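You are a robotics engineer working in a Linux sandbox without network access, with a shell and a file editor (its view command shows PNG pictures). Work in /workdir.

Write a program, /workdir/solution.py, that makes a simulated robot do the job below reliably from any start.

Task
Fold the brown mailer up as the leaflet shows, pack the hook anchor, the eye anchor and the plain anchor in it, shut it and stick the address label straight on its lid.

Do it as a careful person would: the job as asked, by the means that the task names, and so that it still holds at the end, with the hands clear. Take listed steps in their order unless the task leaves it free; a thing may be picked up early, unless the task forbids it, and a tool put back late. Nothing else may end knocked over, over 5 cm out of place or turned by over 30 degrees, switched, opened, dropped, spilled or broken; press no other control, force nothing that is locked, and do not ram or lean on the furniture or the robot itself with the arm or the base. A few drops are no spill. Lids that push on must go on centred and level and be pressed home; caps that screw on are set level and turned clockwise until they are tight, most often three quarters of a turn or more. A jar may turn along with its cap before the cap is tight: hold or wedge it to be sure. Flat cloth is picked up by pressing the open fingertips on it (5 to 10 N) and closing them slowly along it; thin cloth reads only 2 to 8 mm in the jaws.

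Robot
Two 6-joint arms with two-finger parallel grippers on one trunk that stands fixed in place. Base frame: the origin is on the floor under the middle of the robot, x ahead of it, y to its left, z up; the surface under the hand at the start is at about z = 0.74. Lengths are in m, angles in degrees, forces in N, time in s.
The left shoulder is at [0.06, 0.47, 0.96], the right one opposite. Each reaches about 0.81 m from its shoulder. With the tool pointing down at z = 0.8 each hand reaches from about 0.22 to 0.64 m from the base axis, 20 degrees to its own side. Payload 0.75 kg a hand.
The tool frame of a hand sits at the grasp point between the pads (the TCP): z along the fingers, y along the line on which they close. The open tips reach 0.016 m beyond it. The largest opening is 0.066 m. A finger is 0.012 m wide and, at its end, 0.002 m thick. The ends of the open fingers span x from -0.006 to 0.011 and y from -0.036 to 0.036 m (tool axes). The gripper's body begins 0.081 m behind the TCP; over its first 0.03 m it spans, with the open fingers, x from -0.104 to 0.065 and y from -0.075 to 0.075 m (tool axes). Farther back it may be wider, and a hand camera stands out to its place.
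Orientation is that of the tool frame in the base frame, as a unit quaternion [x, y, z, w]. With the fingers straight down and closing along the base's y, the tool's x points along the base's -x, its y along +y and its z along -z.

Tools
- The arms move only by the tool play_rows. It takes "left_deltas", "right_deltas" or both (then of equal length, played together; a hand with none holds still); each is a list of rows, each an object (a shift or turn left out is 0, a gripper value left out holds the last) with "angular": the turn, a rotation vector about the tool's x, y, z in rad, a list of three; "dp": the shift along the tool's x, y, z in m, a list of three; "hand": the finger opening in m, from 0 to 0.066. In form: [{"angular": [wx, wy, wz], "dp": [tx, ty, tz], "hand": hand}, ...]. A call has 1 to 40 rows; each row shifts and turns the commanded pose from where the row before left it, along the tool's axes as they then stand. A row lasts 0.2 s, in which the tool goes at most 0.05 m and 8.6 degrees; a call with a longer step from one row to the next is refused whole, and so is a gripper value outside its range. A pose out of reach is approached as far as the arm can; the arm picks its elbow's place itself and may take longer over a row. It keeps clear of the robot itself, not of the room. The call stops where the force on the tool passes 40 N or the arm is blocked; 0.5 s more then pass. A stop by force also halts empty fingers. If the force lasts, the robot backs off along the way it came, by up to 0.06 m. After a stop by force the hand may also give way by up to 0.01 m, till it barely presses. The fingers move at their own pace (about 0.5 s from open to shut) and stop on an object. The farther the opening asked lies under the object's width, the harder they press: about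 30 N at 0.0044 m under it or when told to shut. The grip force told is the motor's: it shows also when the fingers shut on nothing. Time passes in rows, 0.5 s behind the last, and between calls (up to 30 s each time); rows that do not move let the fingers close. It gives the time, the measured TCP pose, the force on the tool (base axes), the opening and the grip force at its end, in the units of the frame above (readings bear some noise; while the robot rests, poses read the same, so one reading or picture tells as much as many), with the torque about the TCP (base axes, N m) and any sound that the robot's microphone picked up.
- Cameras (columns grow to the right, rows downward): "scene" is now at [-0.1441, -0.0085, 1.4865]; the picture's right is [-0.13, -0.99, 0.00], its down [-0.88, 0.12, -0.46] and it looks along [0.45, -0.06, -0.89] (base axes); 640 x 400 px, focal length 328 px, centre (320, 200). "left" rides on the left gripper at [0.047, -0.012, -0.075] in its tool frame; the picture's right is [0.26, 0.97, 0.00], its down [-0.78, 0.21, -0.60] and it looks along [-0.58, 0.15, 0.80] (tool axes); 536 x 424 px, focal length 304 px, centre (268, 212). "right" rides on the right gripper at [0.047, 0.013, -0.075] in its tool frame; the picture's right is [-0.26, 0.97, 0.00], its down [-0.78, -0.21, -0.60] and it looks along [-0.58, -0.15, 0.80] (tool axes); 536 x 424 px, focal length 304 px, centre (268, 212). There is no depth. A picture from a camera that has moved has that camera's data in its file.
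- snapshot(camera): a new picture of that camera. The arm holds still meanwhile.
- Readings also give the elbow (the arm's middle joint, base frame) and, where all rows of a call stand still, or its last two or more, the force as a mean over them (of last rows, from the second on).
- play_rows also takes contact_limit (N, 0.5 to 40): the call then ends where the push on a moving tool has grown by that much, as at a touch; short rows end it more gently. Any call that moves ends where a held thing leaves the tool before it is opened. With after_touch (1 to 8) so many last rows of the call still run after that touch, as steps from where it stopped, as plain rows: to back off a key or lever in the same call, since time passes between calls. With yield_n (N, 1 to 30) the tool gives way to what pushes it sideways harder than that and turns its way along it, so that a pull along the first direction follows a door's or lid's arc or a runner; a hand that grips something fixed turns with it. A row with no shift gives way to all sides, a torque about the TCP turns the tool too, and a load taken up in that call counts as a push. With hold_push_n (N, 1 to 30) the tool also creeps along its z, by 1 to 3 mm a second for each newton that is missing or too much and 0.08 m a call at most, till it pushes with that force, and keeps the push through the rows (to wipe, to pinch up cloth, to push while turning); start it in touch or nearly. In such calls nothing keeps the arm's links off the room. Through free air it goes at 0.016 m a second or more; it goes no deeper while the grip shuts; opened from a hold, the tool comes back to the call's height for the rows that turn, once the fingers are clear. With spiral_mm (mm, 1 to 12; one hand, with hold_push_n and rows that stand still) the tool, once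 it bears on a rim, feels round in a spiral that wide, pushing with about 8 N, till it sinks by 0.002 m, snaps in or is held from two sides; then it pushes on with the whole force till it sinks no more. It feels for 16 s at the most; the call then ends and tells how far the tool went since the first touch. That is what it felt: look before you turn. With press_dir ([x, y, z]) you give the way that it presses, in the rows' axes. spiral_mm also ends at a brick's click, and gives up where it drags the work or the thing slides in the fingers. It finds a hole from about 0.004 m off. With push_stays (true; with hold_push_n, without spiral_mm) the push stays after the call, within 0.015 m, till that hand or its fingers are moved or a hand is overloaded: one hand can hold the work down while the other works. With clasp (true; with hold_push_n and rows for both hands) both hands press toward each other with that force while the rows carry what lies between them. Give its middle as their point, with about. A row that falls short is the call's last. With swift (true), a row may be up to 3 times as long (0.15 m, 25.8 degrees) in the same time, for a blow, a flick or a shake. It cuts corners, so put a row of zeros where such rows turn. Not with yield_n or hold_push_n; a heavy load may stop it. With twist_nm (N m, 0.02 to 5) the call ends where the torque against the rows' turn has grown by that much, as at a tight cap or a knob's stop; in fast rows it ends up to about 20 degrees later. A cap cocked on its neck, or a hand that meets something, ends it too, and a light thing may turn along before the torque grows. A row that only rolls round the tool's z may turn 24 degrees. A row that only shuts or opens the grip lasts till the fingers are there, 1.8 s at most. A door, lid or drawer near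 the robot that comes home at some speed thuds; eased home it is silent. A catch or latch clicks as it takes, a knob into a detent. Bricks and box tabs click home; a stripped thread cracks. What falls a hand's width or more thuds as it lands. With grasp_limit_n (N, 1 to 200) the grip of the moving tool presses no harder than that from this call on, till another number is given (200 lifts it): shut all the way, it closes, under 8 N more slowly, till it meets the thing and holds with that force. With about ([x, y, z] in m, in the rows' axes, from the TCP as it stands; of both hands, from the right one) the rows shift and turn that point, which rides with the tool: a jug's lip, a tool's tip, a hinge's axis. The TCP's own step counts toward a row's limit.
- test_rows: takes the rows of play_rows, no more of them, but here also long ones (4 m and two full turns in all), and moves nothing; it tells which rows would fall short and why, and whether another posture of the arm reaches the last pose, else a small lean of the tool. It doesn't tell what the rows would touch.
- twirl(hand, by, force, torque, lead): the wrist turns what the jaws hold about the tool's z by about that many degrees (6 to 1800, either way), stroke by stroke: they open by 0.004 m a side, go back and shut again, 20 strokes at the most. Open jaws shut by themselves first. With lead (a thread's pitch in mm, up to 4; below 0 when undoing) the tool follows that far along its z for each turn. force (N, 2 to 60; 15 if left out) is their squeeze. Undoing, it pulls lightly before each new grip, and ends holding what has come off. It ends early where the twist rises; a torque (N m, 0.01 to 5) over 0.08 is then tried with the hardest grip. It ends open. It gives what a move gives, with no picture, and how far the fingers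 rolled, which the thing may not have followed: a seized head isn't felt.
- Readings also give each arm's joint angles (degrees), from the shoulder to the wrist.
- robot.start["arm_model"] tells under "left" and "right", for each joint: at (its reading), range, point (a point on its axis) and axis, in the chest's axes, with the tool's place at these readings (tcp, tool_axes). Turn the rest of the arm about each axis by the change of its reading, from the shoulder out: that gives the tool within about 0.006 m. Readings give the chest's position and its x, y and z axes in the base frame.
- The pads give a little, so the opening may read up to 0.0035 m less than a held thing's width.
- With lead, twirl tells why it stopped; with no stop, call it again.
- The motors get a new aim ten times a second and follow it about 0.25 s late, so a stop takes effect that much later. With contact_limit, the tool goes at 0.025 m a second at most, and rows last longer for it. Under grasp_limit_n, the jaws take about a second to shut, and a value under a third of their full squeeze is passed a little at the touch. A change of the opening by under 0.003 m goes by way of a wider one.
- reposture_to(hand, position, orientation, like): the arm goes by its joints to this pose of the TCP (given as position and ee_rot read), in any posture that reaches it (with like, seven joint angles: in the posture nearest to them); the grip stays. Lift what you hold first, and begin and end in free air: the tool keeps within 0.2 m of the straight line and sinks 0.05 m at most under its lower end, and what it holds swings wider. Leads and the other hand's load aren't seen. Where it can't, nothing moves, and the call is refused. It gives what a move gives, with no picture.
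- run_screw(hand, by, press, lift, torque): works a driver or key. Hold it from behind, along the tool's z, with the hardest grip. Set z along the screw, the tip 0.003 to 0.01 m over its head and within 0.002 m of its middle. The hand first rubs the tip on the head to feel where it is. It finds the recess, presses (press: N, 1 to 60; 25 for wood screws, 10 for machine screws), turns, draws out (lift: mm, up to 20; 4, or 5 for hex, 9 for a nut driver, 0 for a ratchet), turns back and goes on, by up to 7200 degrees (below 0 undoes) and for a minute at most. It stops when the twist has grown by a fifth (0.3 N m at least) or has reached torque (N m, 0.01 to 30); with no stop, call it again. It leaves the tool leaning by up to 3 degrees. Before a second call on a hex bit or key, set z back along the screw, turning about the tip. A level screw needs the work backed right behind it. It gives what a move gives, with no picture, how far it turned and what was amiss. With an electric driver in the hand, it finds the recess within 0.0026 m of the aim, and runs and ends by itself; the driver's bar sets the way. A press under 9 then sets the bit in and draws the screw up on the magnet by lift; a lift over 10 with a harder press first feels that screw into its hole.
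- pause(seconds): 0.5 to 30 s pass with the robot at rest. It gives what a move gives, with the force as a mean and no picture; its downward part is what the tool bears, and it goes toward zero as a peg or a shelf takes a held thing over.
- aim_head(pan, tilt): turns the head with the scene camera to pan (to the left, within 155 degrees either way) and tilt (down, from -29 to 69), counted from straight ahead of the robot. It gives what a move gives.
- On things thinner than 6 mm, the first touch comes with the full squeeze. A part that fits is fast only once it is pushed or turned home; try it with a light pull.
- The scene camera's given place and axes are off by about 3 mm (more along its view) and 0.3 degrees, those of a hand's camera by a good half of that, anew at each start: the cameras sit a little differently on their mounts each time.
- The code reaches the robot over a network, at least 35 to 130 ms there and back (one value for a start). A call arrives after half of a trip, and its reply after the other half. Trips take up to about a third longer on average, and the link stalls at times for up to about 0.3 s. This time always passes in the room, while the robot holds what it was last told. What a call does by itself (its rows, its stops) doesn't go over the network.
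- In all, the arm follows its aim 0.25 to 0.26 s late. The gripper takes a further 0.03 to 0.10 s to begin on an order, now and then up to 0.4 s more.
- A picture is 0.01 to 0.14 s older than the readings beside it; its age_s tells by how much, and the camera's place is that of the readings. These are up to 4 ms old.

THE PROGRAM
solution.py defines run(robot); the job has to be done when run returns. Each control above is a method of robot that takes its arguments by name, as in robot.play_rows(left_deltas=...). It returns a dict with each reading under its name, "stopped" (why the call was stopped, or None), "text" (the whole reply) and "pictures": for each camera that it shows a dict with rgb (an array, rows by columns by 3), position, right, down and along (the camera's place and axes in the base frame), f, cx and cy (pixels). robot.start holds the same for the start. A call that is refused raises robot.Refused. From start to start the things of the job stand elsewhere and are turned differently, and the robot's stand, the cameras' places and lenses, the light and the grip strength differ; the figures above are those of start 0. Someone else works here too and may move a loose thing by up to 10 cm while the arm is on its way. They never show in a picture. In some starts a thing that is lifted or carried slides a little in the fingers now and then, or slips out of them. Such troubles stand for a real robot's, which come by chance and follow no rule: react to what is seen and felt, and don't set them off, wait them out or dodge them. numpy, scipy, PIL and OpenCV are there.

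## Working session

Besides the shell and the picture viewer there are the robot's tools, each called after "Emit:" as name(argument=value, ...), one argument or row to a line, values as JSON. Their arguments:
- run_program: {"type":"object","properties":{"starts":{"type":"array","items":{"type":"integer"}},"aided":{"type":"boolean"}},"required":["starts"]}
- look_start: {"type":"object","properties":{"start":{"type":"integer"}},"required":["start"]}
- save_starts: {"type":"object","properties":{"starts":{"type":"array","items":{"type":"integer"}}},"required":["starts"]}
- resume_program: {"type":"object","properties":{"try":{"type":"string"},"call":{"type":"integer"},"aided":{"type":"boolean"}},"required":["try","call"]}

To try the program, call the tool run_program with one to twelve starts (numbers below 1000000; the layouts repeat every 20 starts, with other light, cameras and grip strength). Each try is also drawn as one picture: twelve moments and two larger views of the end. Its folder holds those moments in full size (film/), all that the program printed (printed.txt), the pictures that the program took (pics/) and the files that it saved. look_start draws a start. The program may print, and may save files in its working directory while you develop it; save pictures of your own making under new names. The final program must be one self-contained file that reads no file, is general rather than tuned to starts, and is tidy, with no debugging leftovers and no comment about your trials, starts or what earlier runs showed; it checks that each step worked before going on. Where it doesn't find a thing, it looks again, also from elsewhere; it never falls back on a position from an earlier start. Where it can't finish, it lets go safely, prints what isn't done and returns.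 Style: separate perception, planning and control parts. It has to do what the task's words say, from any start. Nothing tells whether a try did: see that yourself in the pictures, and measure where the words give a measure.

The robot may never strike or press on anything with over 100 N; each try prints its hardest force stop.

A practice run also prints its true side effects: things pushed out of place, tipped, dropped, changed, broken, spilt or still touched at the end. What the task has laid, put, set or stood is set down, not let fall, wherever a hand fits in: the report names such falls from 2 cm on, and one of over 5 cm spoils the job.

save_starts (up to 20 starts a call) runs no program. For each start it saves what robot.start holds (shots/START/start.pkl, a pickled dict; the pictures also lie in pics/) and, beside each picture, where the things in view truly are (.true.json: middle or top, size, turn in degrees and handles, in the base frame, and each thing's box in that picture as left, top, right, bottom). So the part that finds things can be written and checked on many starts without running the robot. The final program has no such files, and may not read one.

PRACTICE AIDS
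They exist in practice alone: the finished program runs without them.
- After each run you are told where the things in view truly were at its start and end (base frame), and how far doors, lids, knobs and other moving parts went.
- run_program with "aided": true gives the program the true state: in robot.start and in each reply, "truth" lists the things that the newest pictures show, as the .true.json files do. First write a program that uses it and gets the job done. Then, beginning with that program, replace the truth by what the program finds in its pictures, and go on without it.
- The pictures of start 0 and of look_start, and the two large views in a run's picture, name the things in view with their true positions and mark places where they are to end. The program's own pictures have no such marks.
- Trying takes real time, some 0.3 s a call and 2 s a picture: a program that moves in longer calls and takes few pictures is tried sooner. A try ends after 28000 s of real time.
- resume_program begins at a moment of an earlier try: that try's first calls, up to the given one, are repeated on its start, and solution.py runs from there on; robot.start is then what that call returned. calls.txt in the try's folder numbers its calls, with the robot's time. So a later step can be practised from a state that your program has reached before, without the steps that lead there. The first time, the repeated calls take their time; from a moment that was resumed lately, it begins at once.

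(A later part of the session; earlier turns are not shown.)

```bash
cd /workdir; cat src/c_plan.py
```

```text
# ======================================================================================
# Planning: the hands' manoeuvres
# ======================================================================================

# A way point of the fingertips' midpoint; what is left out stays as it was. Speed is in
# mm a row, and force is what the tips are to exert there.
Way = namedtuple('Way', 'p R gap speed force', defaults=(None,) * 5)

# A manoeuvre of one hand, with the sign of its wrist's bend: the ways to where it looks,
# from there close to the work, of the work itself and away from it.
Plan = namedtuple('Plan', 'side wrist hover near work leave', defaults=((),) * 3)

OPEN = 66.0
LET_UP = Way(force=0 * Z)


def still(rows):
    return [Way()] * rows


def backed(pose, distance):
    """Where the fingertips are when drawn back along the fingers."""
    return pose.p - distance * pose.R[:, 2]


def outward(side, tilt, roll, azimuth=0):
    """A hand that leans out to its own side, or by the azimuth toward the robot."""
    away = cos(azimuth) * side * V - sin(azimuth) * U
    return turn(np.cross(Z, away), tilt) @ turn(Z, side * roll) @ tool(Z, side * U)


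def astride(side, tilt, pitch=0):
    """A hand that closes across a side wall, with its housing away from the lid."""
    return turn(V, pitch) @ tool(lean(side * V, tilt), -V)


def plan_park(side):
    """Out of the scene camera's view, in the base frame."""
    return Plan(side, 1, [Way(vec(330, side * 420, 1000), tool(Z, V), OPEN, force=0 * Z)])


def plan_views(side):
    """Looks at the flat blank from three ways, by which the arm's joints are gauged."""
    views = (((-10, 130, 110), (0, 0.25, 1), V), ((10, 120, 70), (0.25, 0.7, 1), side * U),
             ((45, 130, 85), (0, 0.5, 1), V))
    flip = vec(1, side, 1)
    return [Plan(side, 1, [Way(flip * p, tool(flip * back, closing), OPEN)])
            for p, back, closing in views]


def plan_inspections(side):
    """Looks at one side of the mailer from several ways."""
    return [Plan(side, 1, [Way(vec(u, side * v, z), outward(side, tilt, 0), OPEN)])
            for u, v, z, tilt in ((0, 175, 140, 20), (20, 200, 220, 30), (-30, 210, 130, 5))]


def plan_hold(side, u, v, tilt, closing=-V, height=CARD, force=18):
    """Holds the card down with the shut fingertips."""
    def above(lift, **more):
        return Way(vec(u, v, height + lift), **more)

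    return Plan(side, 1, [above(92, R=tool(lean(side * V, tilt), closing), gap=OPEN)],
                [above(67, gap=0), above(17)], [above(2, speed=5), Way(force=-force * Z)],
                [LET_UP, above(67, speed=20), above(92, gap=OPEN)])


def plan_side_hold(side):
    """The other hand holds the base down while a side is worked on."""
    return {RIGHT: plan_hold(LEFT, -13, 42, 25), LEFT: plan_hold(RIGHT, -13, -35, 20)}[side]


def plan_nip(side, u, edge, angle, closing, tilt):
    """Bends up a flat edge: one fingertip stands on the card, the other presses on its rim."""
    out, heel, start = side * V, vec(u, side * (edge - 61), CARD), -2.6

    def way(bend, span, height=0, **more):
        R = turn(np.cross(out, Z), bend)
        return Way(heel + R @ out * span / 2 + height * Z,
                   R @ tool(lean(-U, tilt), closing), **more)

    return Plan(
        side, 1, [way(start, OPEN, 70, gap=OPEN), way(start, OPEN, 18)], [way(start, OPEN, 8)],
        [way(start, OPEN, 1, speed=3), Way(force=-15 * Z), way(start, 61, gap=52), *still(3),
         *[way(bend, 60.5) for bend in steps(start, angle, 3)], *still(20)],
        [Way(gap=OPEN), Way(), LET_UP, way(angle, 70, 22, speed=8), way(angle / 2, 62, 75)])


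def plan_ear_nip(end):
    return plan_nip(RIGHT, EAR_U * end, 148, 28, V, 10 if end == BACK else 0)


def plan_side_nip(side):
    return plan_nip(side, -6, INNER_END, 38, -V, 10)


# A wall's angle, its ear's, and the slant of the hand on the ear, while the wall is raised.
WALL_STATIONS = {
    FRONT: [(15, 45, 15), (30, 44, 25), (50, 32, 35), (70, 20, 45), (90, -4, 55), (110, -20, 55),
            (130, -28, 55), (156, -28, 55)],
    BACK: [(20, 42, 35), (35, 30, 35), (50, 18, 35), (70, 5, 35), (90, 0, 35), (110, -5, 35),
           (130, -15, 35), (145, -23, 35), (161, -33, 35)]}
WALL_PUSH = {FRONT: 0, BACK: 5}     # what it takes to swing a wall all the way over
WALL_WAIT = {FRONT: 6, BACK: 20}    # seconds for which it is held there
EAR_U, EAR_DEPTH = 80, 23           # where an ear is pinched: along it, and from its crease


def ear_grip(end, wall, ear, slant):
    place = folded(('ear', end, RIGHT), {WALLS[end]: wall, ('ear', end, RIGHT): ear})
    return place @ Pose(vec(end * EAR_U, -EAR_V - EAR_DEPTH, CARD / 2),
                        tool(end * sin(slant) * U - cos(slant) * V, Z))


def plan_ear_scoop(end, bend=12):
    """Slips a finger under a wall's bent-up right ear, lifts the ear and pinches it."""
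    first, gap, low = WALL_STATIONS[end][0], 36, 26 * sin(min(bend, 15))
    R = ear_grip(end, first[0] + (5 if end == BACK else 0), 45, first[2]).R

    def way(angle, radius, height=0, **more):
        finger = turn(-U, angle) @ vec(0, -radius, height) + vec(end * EAR_U, -EAR_V, CARD / 2)
        return Way(finger + R[:, 1] * gap / 2, R, **more)

    return Plan(
        RIGHT, -end, [way(0, 65, 90, gap=gap), way(0, 65, 16)], [way(0, 65, low + 2)],
        [way(0, 62, low, speed=3), way(0, 48, low, speed=3),
         *[way(*station, -1.5, speed=6) for station in ((15, 45), (30, 38), (45, EAR_DEPTH + 1))],
         Way(ear_grip(end, 0, 48, 0).p, gap=4, speed=4),
         Way(*ear_grip(end, *first), 0, 4), *still(2)])


def plan_ear_pinch(end, wall, ear):
    """Pinches the right ear of a wall that is already part of the way up."""
    grip = ear_grip(end, wall, ear, np.interp(wall, (45, 70), (70, 45)))
    return Plan(RIGHT, -end, [Way(backed(grip, 60) + 30 * Z, grip.R, OPEN), Way(backed(grip, 55))],
                [Way(backed(grip, 35), gap=36)], [Way(grip.p, speed=8), Way(gap=0), *still(2)])


def plan_wall(end, start=15):
    """Swings a wall by its pinched ear so far over that it springs back to upright."""
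    slant = WALL_STATIONS[end][-1][2]
    push = WALL_PUSH[end] * turn(V, -end * 150) @ Z
    ways = [Way(*ear_grip(end, *station), speed=4, force=push * (station[0] > 120))
            for station in WALL_STATIONS[end] if station[0] > min(start + 10, 80)]
    back = [Way(*ear_grip(end, wall, ear, slant), speed=6)
            for wall, ear in ((130, -20), (110, -10), (90, 0))]
    return Plan(RIGHT, -end, [ways[0]._replace(gap=0)], ways[:2], ways[2:],
                [LET_UP, Way(gap=14), Way(), *back, Way(gap=30), Way(),
                 Way(backed(back[-1], 50), speed=10)])


def plan_ear(end, side):
    """Sweeps an ear into the box with the shut fingers, far enough for it to stay across."""
    angles = (-15, 30, 60, 90, 125, 150)
    table = {FRONT: ((5, 0, -5, -10, -10, -10), (40, 40, 40, 38, 35, 35), (24, 13, 6, 5, 6, 6)),
             BACK: ((0, 0, 10, 10, 20, 25), (45, 45, 45, 45, 50, 50), (22, 11, 7, 5, 3, 4))}[end]

    def way(angle, speed):
        azimuth, tilt, behind = (np.interp(angle, angles, row) for row in table)
        swung = turn(Z, side * end * angle) @ vec(end * behind, side * 44, 16)
        return Way(vec(end * WALL_U, side * EAR_V, 0) + swung, outward(side, tilt, -60, azimuth),
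                   speed=speed)

    start, out = way(-18, 9), side * V
    back = [way(angle, 15) for angle in (125, 100, 75, 60)]
    return Plan(
        side, -1, [Way(start.p + 30 * out + 80 * Z, start.R, 0), Way(start.p + 30 * out + 25 * Z)],
        [Way(start.p + 12 * out + 8 * Z), Way(start.p)],
        [way(angle, 9) for angle in (0, 15, 30, 45, 60, 75, 90, 108, 125, 138, 150)],
        back + [Way(back[-1].p + 35 * out + 40 * Z), *plan_ear_view(side).hover])


def plan_ear_view(side):
    return Plan(side, -1, [Way(vec(0, side * 190, 90), outward(side, 43, -60), OPEN)])


def plan_erect(side):
    """Pushes both walls upright from behind, so that their ears sink below the side's top."""
    def way(u, v, z, speed=None):
        return Way(vec(u, side * v, z), speed=speed)

    return Plan(
        side, -1, [Way(vec(-85, side * 170, 110), outward(side, 45, -60), 0)], [],
        [way(-88, 125, 65), way(-85, 86, 40, 15), way(-62, 86, 40, 4), Way(), way(-78, 90, 42, 8),
         way(-80, 165, 90), way(0, 195, 125), way(135, 175, 115), way(125, 118, 110),
         way(56, 118, 112, 8), Way(), way(90, 125, 112, 8), way(90, 190, 120)])


GRIP_U = -8             # where along a side wall it is handled


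def finger_way(side, v, z, R, gap, speed=None, inner=False):
    """The way that puts the outer, or the inner, fingertip at a place across a side."""
    to_middle = (-1 if inner else 1) * side * R[:, 1] * gap / 2
    return Way(vec(GRIP_U, side * v, z) + to_middle, R, gap, speed)


def plan_side_scoop(side):
    """Slips a finger under a side's bent-up end and stands the whole side up."""
    R = astride(side, 33)

    def way(angle, radius, speed):
        return finger_way(side, SIDE_V + radius * cos(angle) + 1.5 * sin(angle),
                          1.5 + radius * sin(angle) - 1.5 * cos(angle), R, OPEN, speed)

    return Plan(
        side, -1, [finger_way(side, 230, z, R, OPEN) for z in (70, 25)],
        [finger_way(side, 228, 4, R, OPEN, 10)],
        [finger_way(side, 208, 4, R, OPEN, 4), way(8, 108, 6), way(15, 108, 6),
         *[way(angle, 106, 10) for angle in (25, 35, 45, 55, 65, 75, 83, 90)], *still(20)],
        [way(75, 106, 15), way(60, 106, 15), way(45, 106, 15), way(42, 135, 15)])


def plan_side_roll(side, outer=39, top=0, inner=15):
    """Rolls a side, which stands at these angles, over the ears and down inside."""
    def way(v, z, tilt, gap, speed=6):
        R = outward(side, tilt, np.interp(v, (110, 190), (-90, -70)))
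        return finger_way(side, v, z, R, gap, speed, inner=True)

    def behind(angle):
        """A finger behind the inner panel, or behind the outer one if the side is curled."""
        places = fold({('outer', side): angle, ('top', side): top, ('inner', side): inner})
        if top + inner > 60:
            _, v, z = places['outer', side](vec(0, side * (SIDE_V + 44), -1))
            return finger_way(side, side * v, z, outward(side, 36, -58), OPEN, 8)
        _, v, z = places['inner', side](vec(0, side * (INNER_V + 38), -4))
        return way(side * v, z, 25, 52, 10)

    # The inner fingertip's place, the hand's tilt and the gap, by how far the side is curled.
    curling = {20: (83, 98, 25, 52), 45: (68, 88, 25, 52), 60: (58, 76, 25, 54),
               90: (50, 62, 25, 57), 110: (51, 45, 21, 54), 135: (55, 28, 16, 50),
               145: (62, 19, 12, 43), 160: (76, 22, 8, 28), 175: (89, 30, 5, 12)}
    start = behind(outer - 12)
    return Plan(
        side, 1, [way(190, 140, 15, OPEN, 20), way(200, 110, 20, OPEN, 20)],
        [start._replace(p=start.p + 40 * Z + 28 * side * V, speed=20), start],
        [*map(behind, steps(outer - 12, 90, 12)),
         *[way(*station) for curl, station in curling.items() if curl > min(top + inner, 80)],
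         Way(vec(GRIP_U, side * 95, 30), astride(side, 5), 0), *still(2)],
        [way(76, 35, 8, 34)._replace(force=0 * Z), way(48, 50, 21, OPEN, 10),
         way(45, 95, 25, OPEN, 10), *plan_inspections(side)[0].hover])


def plan_side_lock(side, force):
    """Pinches a rolled side and rocks the hand, which wipes the tabs down into their slots."""
    return Plan(
        side, 1, [Way(vec(GRIP_U, side * 95, 33), astride(side, 6), 13, 6)], [],
        [Way(gap=0), *still(3), Way(force=-force * Z),
         Way(R=astride(side, 0)), Way(R=astride(side, -7)), Way()],
        [Way(gap=14, force=0 * Z), Way(R=astride(side, 0), gap=26),
         Way(vec(GRIP_U, side * 95, 90), speed=15), *plan_inspections(side)[0].hover])


def plan_seat(side):
    """Presses a rolled side wall down on its top."""
    return Plan(side, 1, [Way(vec(GRIP_U, side * 95, 90), astride(side, 8), OPEN)],
                [Way(vec(GRIP_U, side * 92, 70), astride(side, 5), 3), Way()],
                [Way(vec(GRIP_U, side * 91, 61), speed=4), Way(force=-26 * Z), Way()],
                [LET_UP, Way(vec(GRIP_U, side * 95, 110))])


def plan_carry(side, path):
    """Pinches a rolled side wall and slides the mailer through poses in its own frame."""
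    grip = Pose(vec(GRIP_U, side * 95, 34), astride(side, 0))
    return Plan(side, 1, [Way(grip.p + 56 * Z, grip.R, OPEN)],
                [Way(grip.p + 36 * Z, gap=26), Way(grip.p, speed=15)],
                [Way(gap=0), *still(2), *[Way(*pose @ grip, speed=12) for pose in path], Way()],
                [Way(gap=26), Way(), Way(path[-1](grip.p + 56 * Z), speed=15)])


def plan_drag(side, press, path):
    """Presses on the card at a pose and slides the mailer through poses in its own frame."""
    points = [pose(press.p) for pose in [WORLD, *path]]
    ways = [Way(b, speed=8, force=-7 * Z + 3.5 * at_most(b - a, 1))
            for a, b in zip(points, points[1:])]
    return Plan(side, 1, [Way(press.p + 90 * Z, press.R, OPEN)],
                [Way(press.p + 60 * Z, gap=0), Way(press.p + 12 * Z)],
                [Way(press.p, speed=4), Way(force=-7 * Z), *ways, Way(), Way(force=-7 * Z)],
                [LET_UP, Way(points[-1] + 90 * Z, speed=20)])


def plan_pick(R, height, along=0):
    """Grips an anchor, in its own frame, whose axis lies at this height."""
    grip, back = vec(along, 0, max(height - 6, 3.5)), -R[:, 2]
    return Plan(RIGHT, 1, [Way(vec(30, 0, 100) + 30 * R[:, 0], R, OPEN)],
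                [Way(grip + 35 * back, gap=36), Way(grip + 14 * back, speed=10)],
                [Way(gap=36), Way(grip, speed=4), Way(gap=0), *still(2)],
                [Way(grip + 20 * Z, speed=8), Way(grip + 80 * Z)])


# Where each anchor's middle is laid (toward the lid, and toward its head), and how far the
# hand leans from the lid for it.
BERTHS = {'hook': (29, 8, 26), 'eye': (-12, 8, 2), 'plain': (8, -25, 15)}


def plan_put(anchor, closing, head):
    """Lays an anchor in the box, with its head toward the side `head`."""
    u, v, tilt = BERTHS[anchor.name]
    R, p = tool(lean(-U, tilt), closing), vec(u, head * (v + GRIP - anchor.length / 2), 8)
    back = -R[:, 2]
    return Plan(RIGHT, 1, [Way(vec(-25, -260, 90), R), Way(vec(-25, -170, 90)), Way(p + 85 * back),
                           Way(p + 30 * back, speed=15)],
                [Way(p + 10 * back, speed=8)], [Way(p, speed=3), Way()],
                [Way(gap=24), Way(), Way(p + 40 * back, speed=10), Way(p + 95 * back),
                 Way(vec(-25, -170, 100)), Way(vec(-25, -260, 110))])


def plan_put_back(pick):
    """Sets an anchor down again where it was picked."""
    grip, R = pick.work[1].p, pick.hover[0].R
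    return Plan(RIGHT, 1, [Way(grip + 80 * Z, R)], [Way(grip + 20 * Z)],
                [Way(grip, speed=4), Way()],
                [Way(gap=36), Way(), Way(grip - 60 * R[:, 2], speed=10)])


def plan_peek():
    """Looks down into the open mailer."""
    return Plan(RIGHT, 1, [Way(vec(-25, -170, 150), tool(lean(-U, 10), -V), OPEN),
                           Way(vec(-10, -12, 150))],
                leave=[Way(vec(-25, -200, 150))])


def lid_angles(tilt, wings=0, flap=0):
    """Crease angles with the lid tilted from upright toward shut."""
    back = np.interp(tilt, (-30, -6, 5), (60, 84, 90))
    return {'back': back, 'lid': tilt + 90 - back, 'flap': flap,
            ('wing', LEFT): wings, ('wing', RIGHT): wings}


def plan_wing_bend(side, tilt):
    """Pinches a wing of the lid and bends it in; the two hands take turns at going far."""
    def grip(angle):
        return folded(('wing', side), lid_angles(tilt, angle)) @ Pose(
            vec(LID_U + 72, side * (WING_V + 28), CARD / 2),
            tool(cos(25) * U + sin(25) * side * V, -side * Z))

    angles = {LEFT: (20, 45, 50, 50, 50, 50, 85, 116, 116, 85, 58),
              RIGHT: (20, 50, 85, 116, 116, 85, 58, 58, 58, 58, 58)}[side]
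    start = grip(0)
    return Plan(side, 1, [Way(backed(start, 60) + 20 * side * V, start.R, OPEN)],
                [Way(backed(start, 40), gap=40), Way(start.p, speed=15)],
                [Way(gap=0), *still(2), Way(force=-6 * Z),
                 *[Way(*grip(a), speed=5) for a in angles]],
                [Way(gap=30, force=0 * Z), Way(), Way(backed(grip(58), 50), speed=15),
                 Way(vec(20, side * 200, 220), outward(side, 30, 0))])


def plan_flap(tilt):
    """Pinches the tuck flap and bends it, but no more than leaves it the spring that holds
    the lid shut."""
    def grip(angle):
        return folded('flap', lid_angles(tilt, 0, angle)) @ Pose(
            vec(FLAP_U + 24, -40, CARD / 2), tool(cos(25) * U - sin(25) * V, Z))

    start = grip(0)
    return Plan(RIGHT, 1, [Way(vec(40, -130, 240), start.R, OPEN), Way(backed(start, 42))],
                [Way(start.p, gap=40, speed=15)],
                [Way(gap=0), *still(2), Way(force=-7 * Z),
                 *[Way(*grip(a), speed=5) for a in steps(0, 108, 15)], *still(20)],
                [*[Way(*grip(a), speed=8) for a in (90, 75, 58)], Way(gap=30, force=0 * Z), Way(),
                 Way(backed(grip(58), 45), speed=15), Way(backed(grip(58), 45) - 150 * V)])


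def plan_wing_squeeze(side, tilt):
    """Squeezes a bent wing flat against the lid, so that it springs back to just past square."""
    def way(angle):
        places = fold(lid_angles(tilt, angle))
        point = places['lid'].inv(places['wing', side](vec(LID_U + 56, side * (WING_V + 34), -1)))
        gap = point[2] + np.interp(angle, (110, 150), (13, 2))
        hand = Pose(point - gap / 2 * Z, tool(cos(62) * U + sin(62) * side * V, -side * Z))
        return Way(*places['lid'] @ hand, gap, 5)

    start = way(55)
    return Plan(side, 1, [Way(vec(40, side * 180, 200), outward(side, 40, 0), OPEN),
                          Way(backed(start, 45), start.R)],
                [Way(backed(start, 15), gap=start.gap, speed=10)],
                [*map(way, (55, 65, 80, 95, 110, 130, 150, 165)), Way(gap=4), *still(15)],
                [*map(way, (150, 130, 110, 90)), Way(backed(way(90), 40), speed=15),
                 Way(vec(20, side * 210, 200), outward(side, 30, 0))])


LID_TOP = 59.5
TUCK = 117          # how far the flap is bent in to pass inside the front wall
CAGE_RADIUS = 36    # how far from its crease a finger leads it


def plan_steady():
    """Holds the mailer by its left wall, clear of the lid's way."""
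    return plan_hold(LEFT, -15, 92.5, 38, V, LID_TOP, 12)


def over_lid(pitch):
    """A hand that closes along the lid, and leans toward the front by pitch."""
    return turn(V, -pitch) @ tool(lean(-V, 18), -U)


def cage(tilt, flap):
    """One fingertip leads the flap; the other keeps just behind the lid."""
    R = over_lid(np.interp(tilt, (25, 42, 62, 68), (-4, 4, 21, 25)))
    point = folded('flap', lid_angles(tilt, 0, flap))(vec(FLAP_U + CAGE_RADIUS, -15, 0))
    gap = 50 if flap < 85 else 45
    return Way(point - R[:, 1] * (gap / 2 + 1), R, gap, 5)


def on_lid(tilt, pitch=0, gap=OPEN):
    """The rear fingertip lies on the lid."""
    point = folded('lid', lid_angles(tilt))(vec(FLAP_U - 42, -15, 0))
    return Way(point + over_lid(pitch)[:, 1] * (gap / 2 + 1), over_lid(pitch), gap, 4)


def plan_lower(tilt, flap):
    """Swings the lid most of the way down, and bends the flap in meanwhile."""
    start, *bend = [cage(np.interp(angle, (flap, 106), (tilt, 42)), angle)
                    for angle in (flap, *steps(flap, 106, 10))]
    return Plan(RIGHT, 1, [Way(vec(50, -150, 225), over_lid(0), OPEN)],
                [start._replace(p=backed(start, 20), speed=25)],
                [start, *bend, cage(48, TUCK - 3), cage(54, TUCK)])


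def plan_tuck():
    """Leads the flap of the lowered lid in behind the front wall."""
    return Plan(RIGHT, 1, [cage(54, TUCK)], [],
                [cage(61, TUCK), cage(66.5, TUCK - 4), cage(70, TUCK - 7), on_lid(75, 8, 50)])


def plan_press():
    """Presses the tucked lid home."""
    end = on_lid(90)
    return Plan(RIGHT, 1, [Way(vec(-20, -190, 150), end.R, OPEN)], [Way(end.p + 45 * Z)],
                [on_lid(77), on_lid(83), end, Way(force=-10 * Z), Way()],
                [LET_UP, Way(end.p + 15 * Z, speed=4), Way(end.p + 50 * Z),
                 Way(vec(-20, -190, 150))])


LABEL_SPOT = planar(0, -20)
LABEL_DIP, LABEL_AHEAD = 37, 27     # how a peeled label hangs, and its middle from the fingertips
SHOWN = vec(-14, -20, 125)          # where the fingertips hold it to be looked at


def dipping(angle):
    """A hand that points along x and down, and closes from above and below."""
    return tool(sin(angle) * Z - cos(angle) * U, -Z)


def plan_peel():
    """Pinches the label's free end, in the label's frame, and peels it up off the feeder."""
    return Plan(LEFT, -1, [Way(vec(-44, 0, 90), dipping(33), OPEN), Way(vec(-48, 0, 30))],
                [Way(vec(-43, 0, 16), gap=30, speed=10), Way(vec(-42, 0, 0), speed=8)],
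                [Way(vec(-29, 0, 0), speed=5), Way(gap=0), *still(2)],
                [Way(vec(x, 0, z), speed=5)
                 for x, z in ((-30, 12), (-36, 28), (-46, 48), (-60, 70))])


def plan_unpeel():
    """Lays the label back on its feeder."""
    peel = plan_peel()
    return Plan(LEFT, -1, [Way(peel.leave[-1].p + 15 * Z, dipping(33))],
                peel.leave[::-1], peel.work[:1],
                [Way(gap=30), Way(), Way(vec(-55, 0, 5), speed=5), Way(vec(-60, 0, 70))])


def plan_show():
    """The left hand holds the label over the lid, and the right hand's camera looks at it."""
    return (Plan(LEFT, -1, [Way(SHOWN + vec(0, 170, 15), dipping(32)), Way(SHOWN)]),
            Plan(RIGHT, 1, [Way(vec(35, -55, 175), outward(RIGHT, 12, 0), OPEN)]))


def plan_lay(held):
    """Lays the label on the lid far end first; `held` is how it lies off in the fingers."""
    site = LABEL_SPOT @ held.inv
    R = site.R @ dipping(32)
    path = [site(vec(u, 0, z)) for u, z in ((-14, 110), (-14, 99), (-20, 88), (-24, 77), (-26, 67))]
    end = path[-1] - 4 * R[:, 1]
    return Plan(LEFT, -1, [Way(path[0] + 12 * Z, R)], [Way(path[0], speed=6)],
                [Way(p, speed=3) for p in path[1:]],
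                [Way(end, gap=8), Way(), Way(end - 15 * site.R[:, 0], speed=3),
                 Way(end - 28 * site.R[:, 0] + 8 * Z, speed=3),
                 Way(vec(-45, 60, 140)), Way(vec(-30, 200, 160))])


def dab(u, force):
    return [LET_UP, Way(vec(u, 0, LID_TOP + 6), speed=10), Way(vec(u, 0, LID_TOP), speed=4),
            Way(force=-force * Z), Way()]


def lifted(u):
    return [LET_UP, Way(vec(u, 0, LID_TOP + 7), speed=7)]


def placed(ways, site):
    return [way if way.p is None else way._replace(p=site(way.p)) for way in ways]


def plan_tack():
    """Presses the laid part of the label on, and holds it while the other hand lets go."""
    parts = ([Way(vec(35, -50, 120), outward(RIGHT, 38, 0, -15), 0)],
             [Way(vec(25, 0, 75), speed=15)],
             dab(25, 8) + lifted(25) + dab(2, 10), lifted(2) + [Way(vec(10, -20, 100))])
    return Plan(RIGHT, 1, *[placed(ways, LABEL_SPOT) for ways in parts])


def plan_smooth(site):
    """Presses the label on all over, from its far end."""
    work = []
    for gap in (10, 38):
        for u in steps(44, -35, 10):
            work += [Way(gap=gap), *dab(u, 11), *lifted(u)]
    parts = [Way(vec(35, 0, 100), astride(RIGHT, 0), 10)], [Way(vec(35, 0, 70), speed=15)], work
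    return Plan(RIGHT, 1, *[placed(ways, site) for ways in parts], [Way(site(vec(-35, 0, 110)))])


# ======================================================================================
# Planning: where on the table the mailer is worked on
# ======================================================================================

JOINT_MARGIN = vec(3, 4, 18, 7, 6, 7)


def stations(plan):
    """The fingertips' poses, gaps and forces along a plan."""
    last, result = Way(gap=0, force=0 * Z), []
    for way in (*plan.hover, *plan.near, *plan.work, *plan.leave):
        last = Way(*(old if new is None else new for old, new in zip(last, way)))
        if way.p is not None or way.R is not None or way.force is not None:
            result.append((Pose(last.p, last.R), last.gap, last.force))
    return result


def poses_of(plan, frame=WORLD):
    return [frame @ pose for pose, _, _ in stations(plan)]


def reachable(side, wrist, poses, margin=JOINT_MARGIN):
    q = postures(side, poses[0]).get(wrist)
    return allowed(q, margin) and follow(side, q, poses, margin) is not None


def within_reach(plan, frame, slack=0):
    """Whether the arm can follow a plan, and is never told to push into its own stand."""
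    if not reachable(plan.side, plan.wrist, poses_of(plan, frame), JOINT_MARGIN - slack):
        return False
    for pose, gap, force in stations(plan):
        q = postures(plan.side, frame @ pose)[plan.wrist]
        command = forward(plan.side, q + give(plan.side, q, frame.R @ force))
        if MOUNTING_PLATE.distance(command(hand_points(gap))).min() < 5 - 2 * slack:
            return False
    return True


def swept(plans):
    """Points that the hands pass through."""
    return np.vstack([pose(hand_points(gap)) for plan in plans for pose, gap, _ in stations(plan)])


def card_points(angles):
    places = fold(angles)
    return np.vstack([places[name](np.linspace(a, b, 2 + int(np.linalg.norm(b - a) / 15)))
                      for name in NAMES for a, b, _ in MARKS[name]])


def clearance(points, obstacles):
    return min(obstacle.distance(points).min() for obstacle in obstacles)


def choose_site(here, wish, angles, plans, obstacles, tolerance):
    """A place near the wished one with room and reach for the plans; None if here will do."""
    card, hands = card_points(angles), swept(plans)
    hands = hands[(hands[:, 2] < 105) & (np.linalg.norm(hands[:, :2], axis=1) > 110)]
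    hands = np.vstack([np.unique(np.round(hands / 3) * 3, axis=0), 0 * Z])

    def detour(site):
        return np.sum(np.r_[(site.p - wish.p)[:2] / (30, 45), wrap(site.yaw - wish.yaw) / 10] ** 2)

    def crowding(site):
        room = min(clearance(site(card), obstacles),
                   clearance(site(hands), [*obstacles, MOUNTING_PLATE]))
        return (max(16 - room, 0) / 4) ** 2

    def fits(site, slack=0):
        return all(within_reach(plan, site, slack) for plan in plans)

    best, least = None, 30
    if fits(here, min(tolerance / 3, 2.5)):
        least = crowding(here) + detour(here) / 2 - tolerance
    sites = [on_table(wish.p[0] + x, wish.p[1] + y, wish.yaw + yaw) for x in range(-48, 49, 12)
             for y in range(-72, 73, 12) for yaw in range(-20, 21, 5)]
    for site in sorted(sites, key=detour):
        if detour(site) >= least:
            break
        cost = detour(site) + crowding(site)
        if cost < least and fits(site):
            best, least = site, cost
    return best


def choose_route(start, goal, angles, obstacles):
    """Poses by which the mailer slides to the goal: straight, or by a place to turn at."""
    card = card_points(angles)
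    middle = planar(*(card.min(0) + card.max(0))[:2] * 0.3)

    def route(*via):
        poses = [pose @ middle for pose in (start, *via, goal)]
        return [pose @ middle.inv for pose in in_steps(poses, 25, 6)]

    def room(poses):
        return min(clearance(pose(card), obstacles) for pose in poses)

    enough = min(room([start, goal]) - 2, 8)
    if room(route()) >= enough:
        return route()
    pivots = [goal.p + vec(x, y, 0) for x in range(-30, 61, 30) for y in range(-90, 61, 30)]
    routes = [route(Pose(p, start.R), Pose(p, goal.R)) for p in pivots]
    return max(routes, key=lambda poses: min(room(poses), enough) - 0.1 * len(poses))


def choose_presses(route, obstacles):
    """Where the hands press the flat blank to drag it, and how much of a route they can go."""
    spots = [vec(u, side * v, CARD) for side in HAND for u, v in (
        (0, 135), (0, 190), (-82, 120), (82, 120), (-85, 40), (85, 40), (170, 40), (175, 110))]
    upright, hand = tool(Z, V), hand_points(0)

    def fine(side, p):
        return (275 < p[0] < 520 and clearance(Pose(p, upright)(hand), obstacles) > 0
                and allowed(postures(side, Pose(p, upright)).get(1), JOINT_MARGIN))

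    tracks = [np.array([pose(spot) for pose in route]) for spot in spots]
    fines = {side: np.array([[fine(side, p) for p in track] for track in tracks]) for side in HAND}
    options = []
    for a, b in product(range(len(spots)), repeat=2):
        good = fines[LEFT][a] & fines[RIGHT][b] & ((tracks[a] - tracks[b])[:, 1] > 185)
        count, span = np.cumprod(good).sum(), np.linalg.norm(spots[a] - spots[b])
        if span > 230:
            options.append((count, -abs(span - 280), a, b))
    count, _, a, b = max(options)
    R = route[0].R.T @ upright
    return {LEFT: Pose(spots[a], R), RIGHT: Pose(spots[b], R)}, route[:count]


def choose_packing(anchor, place, height, mailer, angles):
    """The plans to pick an anchor from its place and to lay it in the mailer, or None."""
    card = mailer(card_points(angles))
    card = card[card[:, 2] > TABLE + 30]
    inward = np.sign(place.R[:, 1] @ (shoulder(RIGHT) - place.p)) * V
    options = []
    for tilt, closing, turned in product((0, 12, 24), (V, -V), (-U, U)):
        R = tool(lean(inward, tilt), closing)
        pick = plan_pick(R, height)
        put = plan_put(anchor, turned, np.sign(V @ tool(Z, turned) @ R.T @ U))
        hand, entry = place(swept([pick])), poses_of(put, mailer)[0]
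        room = min(cdist(hand, card).min(), MOUNTING_PLATE.distance(hand).min() + 15)
        spin = np.degrees(np.linalg.norm(rotvec((place.R @ R).T @ entry.R)))
        if reachable(RIGHT, 1, poses_of(pick, place) + poses_of(put, mailer)):
            options.append((max(35 - room, 0) + tilt / 3 + spin / 30, len(options), (pick, put)))
    return min(options)[2] if options else None
```

```bash
cd /workdir; cat src/d_hands.py src/b_watch.py; cat dev/replay.py
```

```text
class Hands:
    """Plays plans, with a look at the mailer before the fingers come close."""

    def __init__(self, arms, eyes):
        self.arms, self.eyes = arms, eyes
        self.keeping = set()        # hands that grip something which they must not drop
        self.holding = set()        # hands that hold the card down

    def play(self, part, *plans, **options):
        """Plays one part of the plans together."""
        options.setdefault('learn', part in ('hover', 'near'))
        if part == 'work':
            self.eyes.belief.doubt(3, 1.2)
        require(self.arms.play({plan.side: getattr(plan, part) for plan in plans}, **options),
                'a hand was stopped on its way')

    def swing_points(self, side):
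        """Places in free air beside the mailer, where a wrist may turn over."""
        x, y, _ = self.eyes.belief.place.p
        return [self.arms.frame.inv(vec(x + dx, y + side * dy, TABLE + height))
                for height in (180, 230) for dy in (240, 300, 190) for dx in (-10, -60, -110, 40)]

    def prepare(self, plan):
        """Brings an arm into a posture from which it can go straight to a plan's start."""
        arms, side, first = self.arms, plan.side, poses_of(plan)[0]
        if arms.can_go(side, first, wrist=plan.wrist):
            return
        points = self.swing_points(side)
        nearer = [(1 - share) * points[0] + share * first.p + 50 * Z for share in (0.5, 0.75, 1)]
        entries = [arms.frame @ Pose(p, first.R) for p in points + nearer]
        entry = next((pose for pose in entries if reachable(
            side, plan.wrist, [pose, arms.frame @ first], JOINT_MARGIN - 3)), None)
        require(entry, f'the {HAND[side]} arm cannot reach its work')
        now = arms.goal(side)
        if np.linalg.norm(now.p - points[0]) > 30 and side * (now.p - points[0]) @ V < 30:
            out = next((p for p in points if arms.can_go(side, Pose(p, now.R))), None)
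            require(out is not None and arms.move(side, Way(out)), f'the {HAND[side]} arm is stuck')
        arms.turn_over(side, postures(side, entry)[plan.wrist])

    def hover(self, *plans, **options):
        for plan in plans:
            self.prepare(plan)
        self.play('hover', *plans, **options)

    def look(self, *plans):
        for plan in plans:
            self.eyes.look(plan.side)

    def approach(self, *plans):
        self.hover(*plans)
        self.look(*plans)
        self.play('near', *plans)

    def work(self, *plans):
        self.approach(*plans)
        self.play('work', *plans)

    def angle(self, name):
        """A crease's angle; where it is not known, it is looked at from elsewhere."""
        belief, side = self.eyes.belief, RIGHT if isinstance(name, str) else name[-1]
        for plan in plan_inspections(side):
            if belief.doubts[name] >= SURE and within_reach(plan, belief.place):
                self.arms.frame = belief.place
                self.hover(plan)
                self.look(plan)
        require(belief.doubts[name] < SURE, 'a panel of the mailer is not to be seen')
        return belief.angles[name]

    def holds(self, side, least, most=OPEN):
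        return least < self.arms.arm[side].width < most

    def let_go(self):
        """Backs both hands out of the work; one that holds the card down goes last."""
        arms = self.arms
        arms.frame = WORLD
        for side in sorted(set(HAND) - self.keeping, key=lambda side: side in self.holding):
            pose = arms.arm[side].pose
            if pose.p[2] < TABLE + 240:
                gap = 0 if side in self.holding else min(arms.arm[side].width + 24, OPEN)
                arms.move(side, Way(gap=gap, force=0 * Z), Way(), grasp_limit_n=200)
                for back, up in ((40, 5), (40, 70)):
                    if arms.can_go(side, Pose(backed(pose, back) + up * Z, pose.R)):
                        arms.move(side, Way(backed(pose, back) + up * Z, speed=15))
        self.holding.clear()

    def hold(self, plan, looking=True):
        """Holds the card down until `release`."""
        self.hover(plan)
        if looking:
            self.look(plan)
        self.holding.add(plan.side)
        self.play('near', plan)
        self.play('work', plan)

    def release(self, plan):
        self.play('leave', plan)
        self.holding.remove(plan.side)

    def park(self):
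        self.arms.frame = WORLD
        free = [side for side in HAND if side not in self.keeping]
        self.hover(*map(plan_park, free), learn=False)
        for side, arm in self.arms.arm.items():
            if arm.unsure and side in free:
                self.arms.reposture(side, arm.q_goal + arm.offsets)


# ======================================================================================
# Perception: taking the pictures
# ======================================================================================

CAMERAS = {**HAND, SCENE: 'scene'}
GAZES = ((0, 58), (20, 52), (-20, 52), (0, 45))     # the head's pan and tilt


class Eyes:
    """Takes the pictures, and keeps up to date what is known of the things and the arms."""

    def __init__(self, arms):
        self.arms, self.belief = arms, Belief()
        self.tray = self.feeder = self.gaze = None
        self.has_mailer = False
        self.wood = {}      # the table's hue in each camera that has been used

    def picture(self, side):
        """A new view, and the reading from which its camera's true pose follows."""
        reply = self.arms.robot.snapshot(camera=CAMERAS[side])
        view = View(reply['pictures'][CAMERAS[side]], self.wood.get(side))
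        is_first, self.wood[side] = side not in self.wood, view.wood
        if side == SCENE:
            view.cover_plate()
            return view, view.pose
        if is_first:
            self.belief.mount[side] = measure_mount(view, side)
        view.cover_fingers(self.belief.mount[side], self.arms.arm[side].width)
        return view, self.arms.arm[side].q

    def view(self, side):
        """A new view with its camera's true pose."""
        view, reading = self.picture(side)
        view.pose = self.belief.camera(side, reading)
        return view

    def look(self, side, *guesses):
        """Finds the mailer about where it is believed to be, folded by the best of the guesses."""
        view, reading = self.picture(side)
        self.belief.weigh(view, side, reading, guesses)
        for doubt in (0, 10, 20):
            self.belief.doubt(doubt, doubt / 2.5)
            if self.belief.see(view, side, reading):
                break
        else:
            raise Failed('the mailer does not look as expected')
        for hand, arm in self.arms.arm.items():
            arm.calibrate(self.belief.offsets(hand))
        self.arms.frame = self.belief.place

    def gazes(self):
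        """Turns the head to one gaze after the other."""
        for gaze in GAZES:
            if gaze != self.gaze:
                self.arms.take(self.arms.robot.aim_head(pan=gaze[0], tilt=gaze[1]))
                self.gaze = gaze
            yield gaze

    def survey(self):
        """Finds the mailer, the tray and the feeder anew with the scene camera."""
        mailer, tray, feeder = False, None, None
        for _ in self.gazes():
            view, reading = self.picture(SCENE)
            if self.has_mailer:
                mailer = mailer or self.belief.search(view, self.belief.place, 130, 40)
            else:
                mailer = mailer or self.belief.search(view, on_table(370, -20), 180, 180)
            view.pose = self.belief.camera(SCENE, reading)
            tray, feeder = tray or find_tray(view), feeder or find_feeder(view)
            self.tray, self.feeder = tray or self.tray, feeder or self.feeder
            if mailer and self.tray and self.feeder:
                self.has_mailer, self.arms.frame = True, self.belief.place
                return
        raise Failed('the mailer, the tray or the label is not to be seen')

    def obstacles(self):
        return [self.tray, Block(self.tray.pose, self.tray.half - 25, 36),
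                Block(self.feeder @ planar(31, 0), vec(71, 60), FEEDER_TOP + 2)]

    def mailer_block(self):
        return Block(self.belief.place, vec(62, 104), 60)

    def anchor(self, anchor):
        """Finds an anchor with the scene camera: in the tray, or else on the table."""
        rim, table = self.tray.pose @ planar(0, 0, 0, TRAY_RIM), on_table(400, -200, 0, 9)
        for _ in self.gazes():
            view = self.view(SCENE)
            score, pose = find_anchor(view, anchor, rim, 100, [self.mailer_block()])
            if score > 0.28:
                return pose @ anchor.cradled
            score, pose = find_anchor(view, anchor, table, 200, [self.mailer_block(), self.tray])
            if score > 0.28:
                return pose
        raise Failed(f'the {anchor.name} anchor is not to be seen')

    def anchor_near(self, anchor, expected):
        """Finds an anchor with the right hand's camera, near a pose and at its height."""
        view = self.view(RIGHT)
        score, pose = find_anchor(view, anchor, expected, 100, [self.mailer_block()])
        require(score > 0.45, 'the anchor is not where it was')
        return Pose(view.cast(view.project(pose.p), expected.p[2]),
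                    turn(Z, pose.yaw - expected.yaw) @ expected.R)
# replay.py RUN [last pic]: runs the job's perception and decisions on the pictures of an unaided run
import sys,glob,json,os,pickle
run_=glob.glob(f'/workdir/runs/{sys.argv[1]}*')[0]; LASTPIC=int(sys.argv[2]) if len(sys.argv)>2 else 9999
exec(open(os.environ.get('SRC',run_+'/solution.py')).read())
np.set_printoptions(precision=1,suppress=True,linewidth=200)
_z=open('/workdir/src/z_dev.py').read(); exec(_z[_z.index('SH='):_z.index('VERBOSE=()')]); exec(_z[_z.index('CLASSES='):_z.index('def plain')])
files=[f for f in sorted(glob.glob(run_+'/pics/*.png')) if '/000_' not in f]
class Stop(BaseException): pass
class R:
    class Refused(Exception): pass
    start={f'{h}_{k}':v for h in ('left','right') for k,v in {'position':[.3,0,1],'ee_rot':[0,1,0,0],'width':.066,'joint angles':[30,0,0,80,0,90,30]}.items()}
    def aim_head(s,**k): return {}
    def snapshot(s,camera):
        if not files: raise Stop
        f=files.pop(0); s.n=int(os.path.basename(f)[:3])
        if s.n>LASTPIC: raise Stop
        if camera not in f[-12:]: print('diverged at',f,camera); raise Stop
        pic={**json.load(open(f[:-3]+'json')),'rgb':cv2.imread(f)[...,::-1]}; s.pic=pic
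        if camera!='scene':
            side={'left':LEFT,'right':RIGHT}[camera]; arm=job.arms.arm[side]
            arm.q=postures(side,View(pic,(0,0)).pose@nominal_mount(side).inv)[WR[side]]; arm.width=66; arm.q_goal=arm.q
        return {'pictures':{camera:pic}}
WR={}
Arms.take=lambda s,r:r; Arms.play=lambda s,*a,**k:True; Arms.wait=lambda s,t:None; Arms.reposture=lambda *a:None
Hands.prepare=lambda s,p:WR.__setitem__(p.side,p.wrist); Hands.let_go=lambda s:None
NOHOLD=eval(os.environ.get('NOHOLD','()'))
Hands.holds=lambda s,*a: robot.n not in NOHOLD
_lock=Job.lock_side
def lock(self,side,roll):
    if robot.n not in NOHOLD: self.expect((('outer', side), 90, 5), (('top', side), 80, 4), (('inner', side), 100, 4))
Job.lock_side=lock
L={}
_track=track
def track(*a,**k): L['fit']=f=_track(*a,**k); return f
def logged(name):
    f=getattr(Belief,name)
    def g(B,view,*a):
        before=dict(B.doubts); L['d']=L.get('d',0)+1; state=pickle.loads(pickle.dumps(pack(dict(B.__dict__))))
        ok=f(B,view,*a); L['d']-=1
        if not L['d']:
            pickle.dump(dict(pic={**robot.pic,'rgb':cv2.imencode('.png',np.asarray(robot.pic['rgb']))[1]},belief=state,args=pack(list(a)),T={},seen=(),kind=name,gap=66),open(f'{run_}/v{robot.n}.pkl','wb')) if not (L.get('n')==robot.n) else None
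            L['n']=robot.n
            print(robot.n,'scene' if name=='search' else CAMERAS[a[0]],'ok' if ok else 'NO',f"{L['fit'].score:.2f}/{L['fit'].pieces}",B.x[12:16],'' if name=='search' else B.offsets(a[0]),' '.join(f'{v}{B.angles[k]:.0f}'+'?'*int(B.doubts[k]>=5) for v,k in SH.values() if before[k]>4.5 or B.doubts[k]>=5 or (os.environ.get('ALL') and abs(B.angles[k])>3)))
        return ok
    setattr(Belief,name,g)
logged('see'); logged('search')
_site=choose_site
def choose_site(here,wish,angles,plans,obst,tol):
    r=_site(here,wish,angles,plans,obst,tol); print('   site',r and (r.p[:2],round(r.yaw)),'unfit',[i for i,p in enumerate(plans) if not within_reach(p,here,min(tol/3,2.5))],'room %.0f'%clearance(here(card_points(angles)),obst)); return r
robot=R(); job=Job(robot)
try:
    for name,step in job.steps():
        print('##',name)
        if not job.attempt(name,step): break
except Stop: pass
```

```bash
cd /workdir; export OMP_NUM_THREADS=1; ls runs | tail -14; cat runs/073_start504*/printed.txt; time ALL=1 NOHOLD="(206,)" python3 dev/replay.py 073_start504 241 2>&1 | cut -c1-210
```

```text
072_start479
072_start485
073_start500
073_start501
073_start502
073_start503
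073_start504
073_start505
073_start506
073_start507
073_start508
073_start509
073_start510
073_start511
Trying to roll the side on the right: the side did not lock.
Trying to roll the side on the right: a hand was stopped on its way.
Trying to roll the side on the right: the mailer does not look as expected.
Trying to roll the side on the right: the mailer does not look as expected.
Not done: roll the side on the right; fold the ears in on the left; roll the side on the left; seat the sides; pack the hook anchor; pack the eye anchor; pack the plain anchor; bend the wings; bend the flap; square the wings; shut the lid; stick the label on; smooth the label; have the lid shut; have the label straight
## gauge the arms
3 scene ok 0.75/103 [264.5 -37.1 740.    7.9]  
6 left ok 0.69/139 [261.6 -41.5 740.1   7.9] [-0.6 -0.   0.1  2.3  0.5  0.6] 
7 right ok 0.69/132 [263.9 -37.5 740.1   8. ] [-0.9 -0.3  0.6  0.7 -0.5  2.3] 
9 left ok 0.66/131 [264.  -37.3 739.8   7.9] [-1.4 -0.3  0.5  2.8  0.7 -0.3] 
10 right ok 0.63/141 [263.5 -37.3 738.9   7.8] [-0.8 -0.4  1.   0.9 -0.8  2.6] 
13 left ok 0.68/143 [263.5 -37.2 738.9   7.8] [-1.3 -0.2  0.5  2.9  0.7 -0.4] 
14 right ok 0.68/139 [263.1 -37.1 738.8   7.7] [-0.7 -0.4  0.9  0.9 -0.8  2.7] 
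## raise the front wall
16 scene ok 0.75/102 [263.  -37.1 738.8   7.8]  
   site (array([328.,  15.]), 10) unfit [1, 2, 3, 6] room 22
19 left ok 0.71/65 [263.4 -37.2 738.9   7.7] [-1.3 -0.2  0.5  2.9  0.7 -0.4] 
20 right ok 0.67/63 [263.  -37.  739.4   7.6] [-0.7 -0.4  0.9  0.9 -0.8  2.7] 
27 scene ok 0.76/132 [323.5  10.4 739.4   9.8]  
   site None unfit [] room 21
29 right ok 0.75/145 [323.8  11.  739.2   9.8] [-0.6 -0.5  1.1  0.8 -0.8  2.9] 
35 right ok 0.71/145 [329.   11.8 739.3   8.1] [-0.6 -0.5  1.1  0.8 -0.8  2.9] rfe10
39 left ok 0.69/122 [327.8  12.4 739.    8.3] [-1.4 -0.3  0.7  2.9  0.7 -0.6] rfe10
44 right ok 0.65/121 [325.5  13.7 738.8   7.9] [-0.5 -0.5  1.2  1.  -1.   2.9] rfe12
56 right ok 0.71/68 [329.4  15.6 738.9   9.3] [-0.5 -0.5  1.2  0.9 -1.   2.9] F85 lfe-13 rfe-5
## raise the back wall
59 scene ok 0.80/135 [330.8  15.8 738.9   9.4]  F86 lfe-13 rfe-5
   site None unfit [] room 13
61 right ok 0.70/132 [330.6  15.3 739.    9.4] [-0.4 -0.6  1.3  1.1 -1.   2.9] F86 lfe-13 rfe-5
67 right ok 0.72/80 [331.2  18.  739.    8.7] [-0.4 -0.6  1.3  1.2 -1.   2.9] F86 lfe-13 rfe-5 rbe-0
70 right ok 0.74/111 [331.5  18.1 739.    8.7] [-0.4 -0.6  1.4  1.2 -1.   2.9] F86 lfe-13 rfe-5
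76 right ok 0.74/79 [334.3  21.6 739.    6.9] [-0.4 -0.6  1.4  1.3 -1.   2.8] F86 lfe-13 rfe-5 rbe12
82 left ok 0.70/124 [334.1  22.  738.9   6.8] [-1.3 -0.4  0.7  2.9  0.8 -0.6] F86 lfe-13 rfe-5 rbe13
87 right ok 0.72/124 [332.6  23.3 738.9   6.7] [-0.3 -0.6  1.3  1.1 -0.9  2.9] F86 lfe-13 rfe-5 rbe13
102 right ok 0.59/109 [327.6  25.9 739.    7.3] [-0.4 -0.5  1.3  1.2 -1.   2.9] F85 B86 lfe-13 rfe-5 rbe1
## fold the ears in on the right
107 scene ok 0.81/143 [330.1  25.7 739.    7.1]  F85 B86 lfe-14 rfe-4 lbe-3
   site (array([381.,  -8.]), -5) unfit [3, 6] room 5
111 left ok 0.71/85 [329.2  25.1 739.3   7.3] [-1.3 -0.4  0.7  2.8  0.6 -0.5] F86 B86 lfe-15 rfe-4 lbe-3
112 right ok 0.69/79 [329.1  25.2 739.4   7.4] [-0.4 -0.6  1.3  1.2 -1.   2.9] F85 B86 lfe-15 rfe-4 lbe-3
120 scene ok 0.80/138 [382.3  -2.7 739.4  -2.8]  F85 B79 lfe-15 rfe-4 lbe-4
   site None unfit [] room 1
123 right ok 0.70/86 [381.5  -2.6 739.6  -2.9] [-0.4 -0.5  1.3  1.2 -1.1  3. ] F84 B80 lfe-15 rfe-6 lbe-4
129 right ok 0.70/85 [381.9  -2.1 739.6  -3.8] [-0.4 -0.6  1.3  1.3 -1.1  3. ] F84 B79 lfe-15 rfe-6 lbe-4 Ri13
132 left ok 0.70/104 [382.4  -2.1 739.6  -3.8] [-1.3 -0.5  0.7  2.8  0.8 -0.6] F85 B79 lfe-15 rfe-5 lbe-4 Ri16
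139 right ok 0.71/144 [380.8  -0.4 739.7  -3.8] [-0.5 -0.6  1.2  1.3 -1.1  2.9] F85 B79 lfe-15 rfe-4 lbe-4 Ri14
146 right ok 0.72/155 [380.8   0.4 739.7  -3.8] [-0.5 -0.6  1.2  1.3 -1.1  2.9] F84 B79 lfe-15 rfe-4 lbe-4 rbe90 Ri14
153 right ok 0.70/154 [380.8   0.8 739.7  -3.8] [-0.5 -0.6  1.2  1.3 -1.1  2.9] F82 B79 lfe-15 rfe88 lbe-4 rbe90 Ri13
## roll the side on the right
161 scene ok 0.82/137 [382.8  -1.4 739.7  -3.8]  F83 B79 lfe-15 rfe88 lbe-5 rbe89 Ri13
   site (array([321.,  40.]), 5) unfit [] room 0
164 left ok 0.68/81 [382.3  -1.4 739.8  -3.8] [-1.3 -0.5  0.7  2.8  0.6 -0.5] F83 B79 lfe-16 rfe88 lbe-5 rbe89 Ri13
165 right ok 0.72/77 [382.5  -1.1 739.7  -3.8] [-0.5 -0.5  1.3  1.3 -1.1  2.8] F83 B78 lfe-16 rfe88 lbe-5 rbe88 Ri14
173 scene ok 0.83/146 [326.6  40.  739.7   1.2]  F83 B77 lfe-15 rfe88 lbe-5 rbe89 Ri14
   site (array([321.,  40.]), 5) unfit [1] room -12
176 left ok 0.67/82 [326.6  40.1 739.8   1. ] [-1.3 -0.5  0.7  2.8  0.6 -0.4] F83 B77 lfe-15 rfe88 lbe-5 rbe89 Ri14
177 right ok 0.72/85 [326.7  40.2 739.8   1.1] [-0.5 -0.5  1.4  1.3 -1.1  2.7] F83 B77 lfe-15 rfe88 lbe-5 rbe88 Ri15
185 scene ok 0.84/142 [369.9  -3.2 739.8  -4.6]  F83 B76 lfe-15 rfe88 lbe-6 rbe88 Ri14
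   site None unfit [] room 2
188 left ok 0.72/96 [370.   -3.2 739.7  -4.5] [-1.2 -0.4  0.7  2.8  0.7 -0.4] F83 B75 lfe-15 rfe87 lbe-6 rbe87 Ri16
197 right ok 0.72/118 [368.4  -1.8 739.8  -4.6] [-0.6 -0.6  1.4  1.5 -1.2  2.7] F86 B86 lfe-15 rfe87 lbe-6 rbe88 Ri14
206 right ok 0.76/73 [370.6  -0.3 739.7  -5.2] [-0.6 -0.6  1.3  1.6 -1.1  2.7] F87 B87 lfe-15 rfe87 lbe-6 rbe88 Ro40 Ri18
211 right ok 0.66/141 [369.9  -1.4 739.7  -5.1] [-0.6 -0.5  1.3  1.5 -1.1  2.7] F87 B87 lfe-14 rfe87 lbe-7 rbe88 Ro50 Rt38 Ri49
Trying to roll the side on the right: the side did not lock.
222 scene ok 0.81/125 [369.2  -1.  739.7  -5. ]  F87 B87 lfe-14 rfe86 lbe-8 rbe88 Ro51 Rt38 Ri48
   site (array([333.,  16.]), 10) unfit [] room -1
225 left ok 0.68/82 [369.1  -1.1 739.7  -4.9] [-1.3 -0.4  0.8  2.8  0.6 -0.4] F87 B87 lfe-15 rfe86 lbe-8 rbe88 Ro51 Rt38 Ri48
226 right ok 0.81/52 [369.3  -1.2 739.7  -4.9] [-0.6 -0.5  1.3  1.6 -1.1  2.7] F87 B87 lfe-15 rfe86 lbe-8 rbe88 Ro51 Rt37 Ri49
241 scene ok 0.80/125 [366.8  16.9 739.7  -2.4]  F83 B83 lfe-15 rfe86 lbe-8 rbe88 Ro53 Rt38 Ri50
   site (array([333.,  16.]), 10) unfit [] room 2
real	0m50.981s
user	0m47.769s
sys	0m0.752s
```

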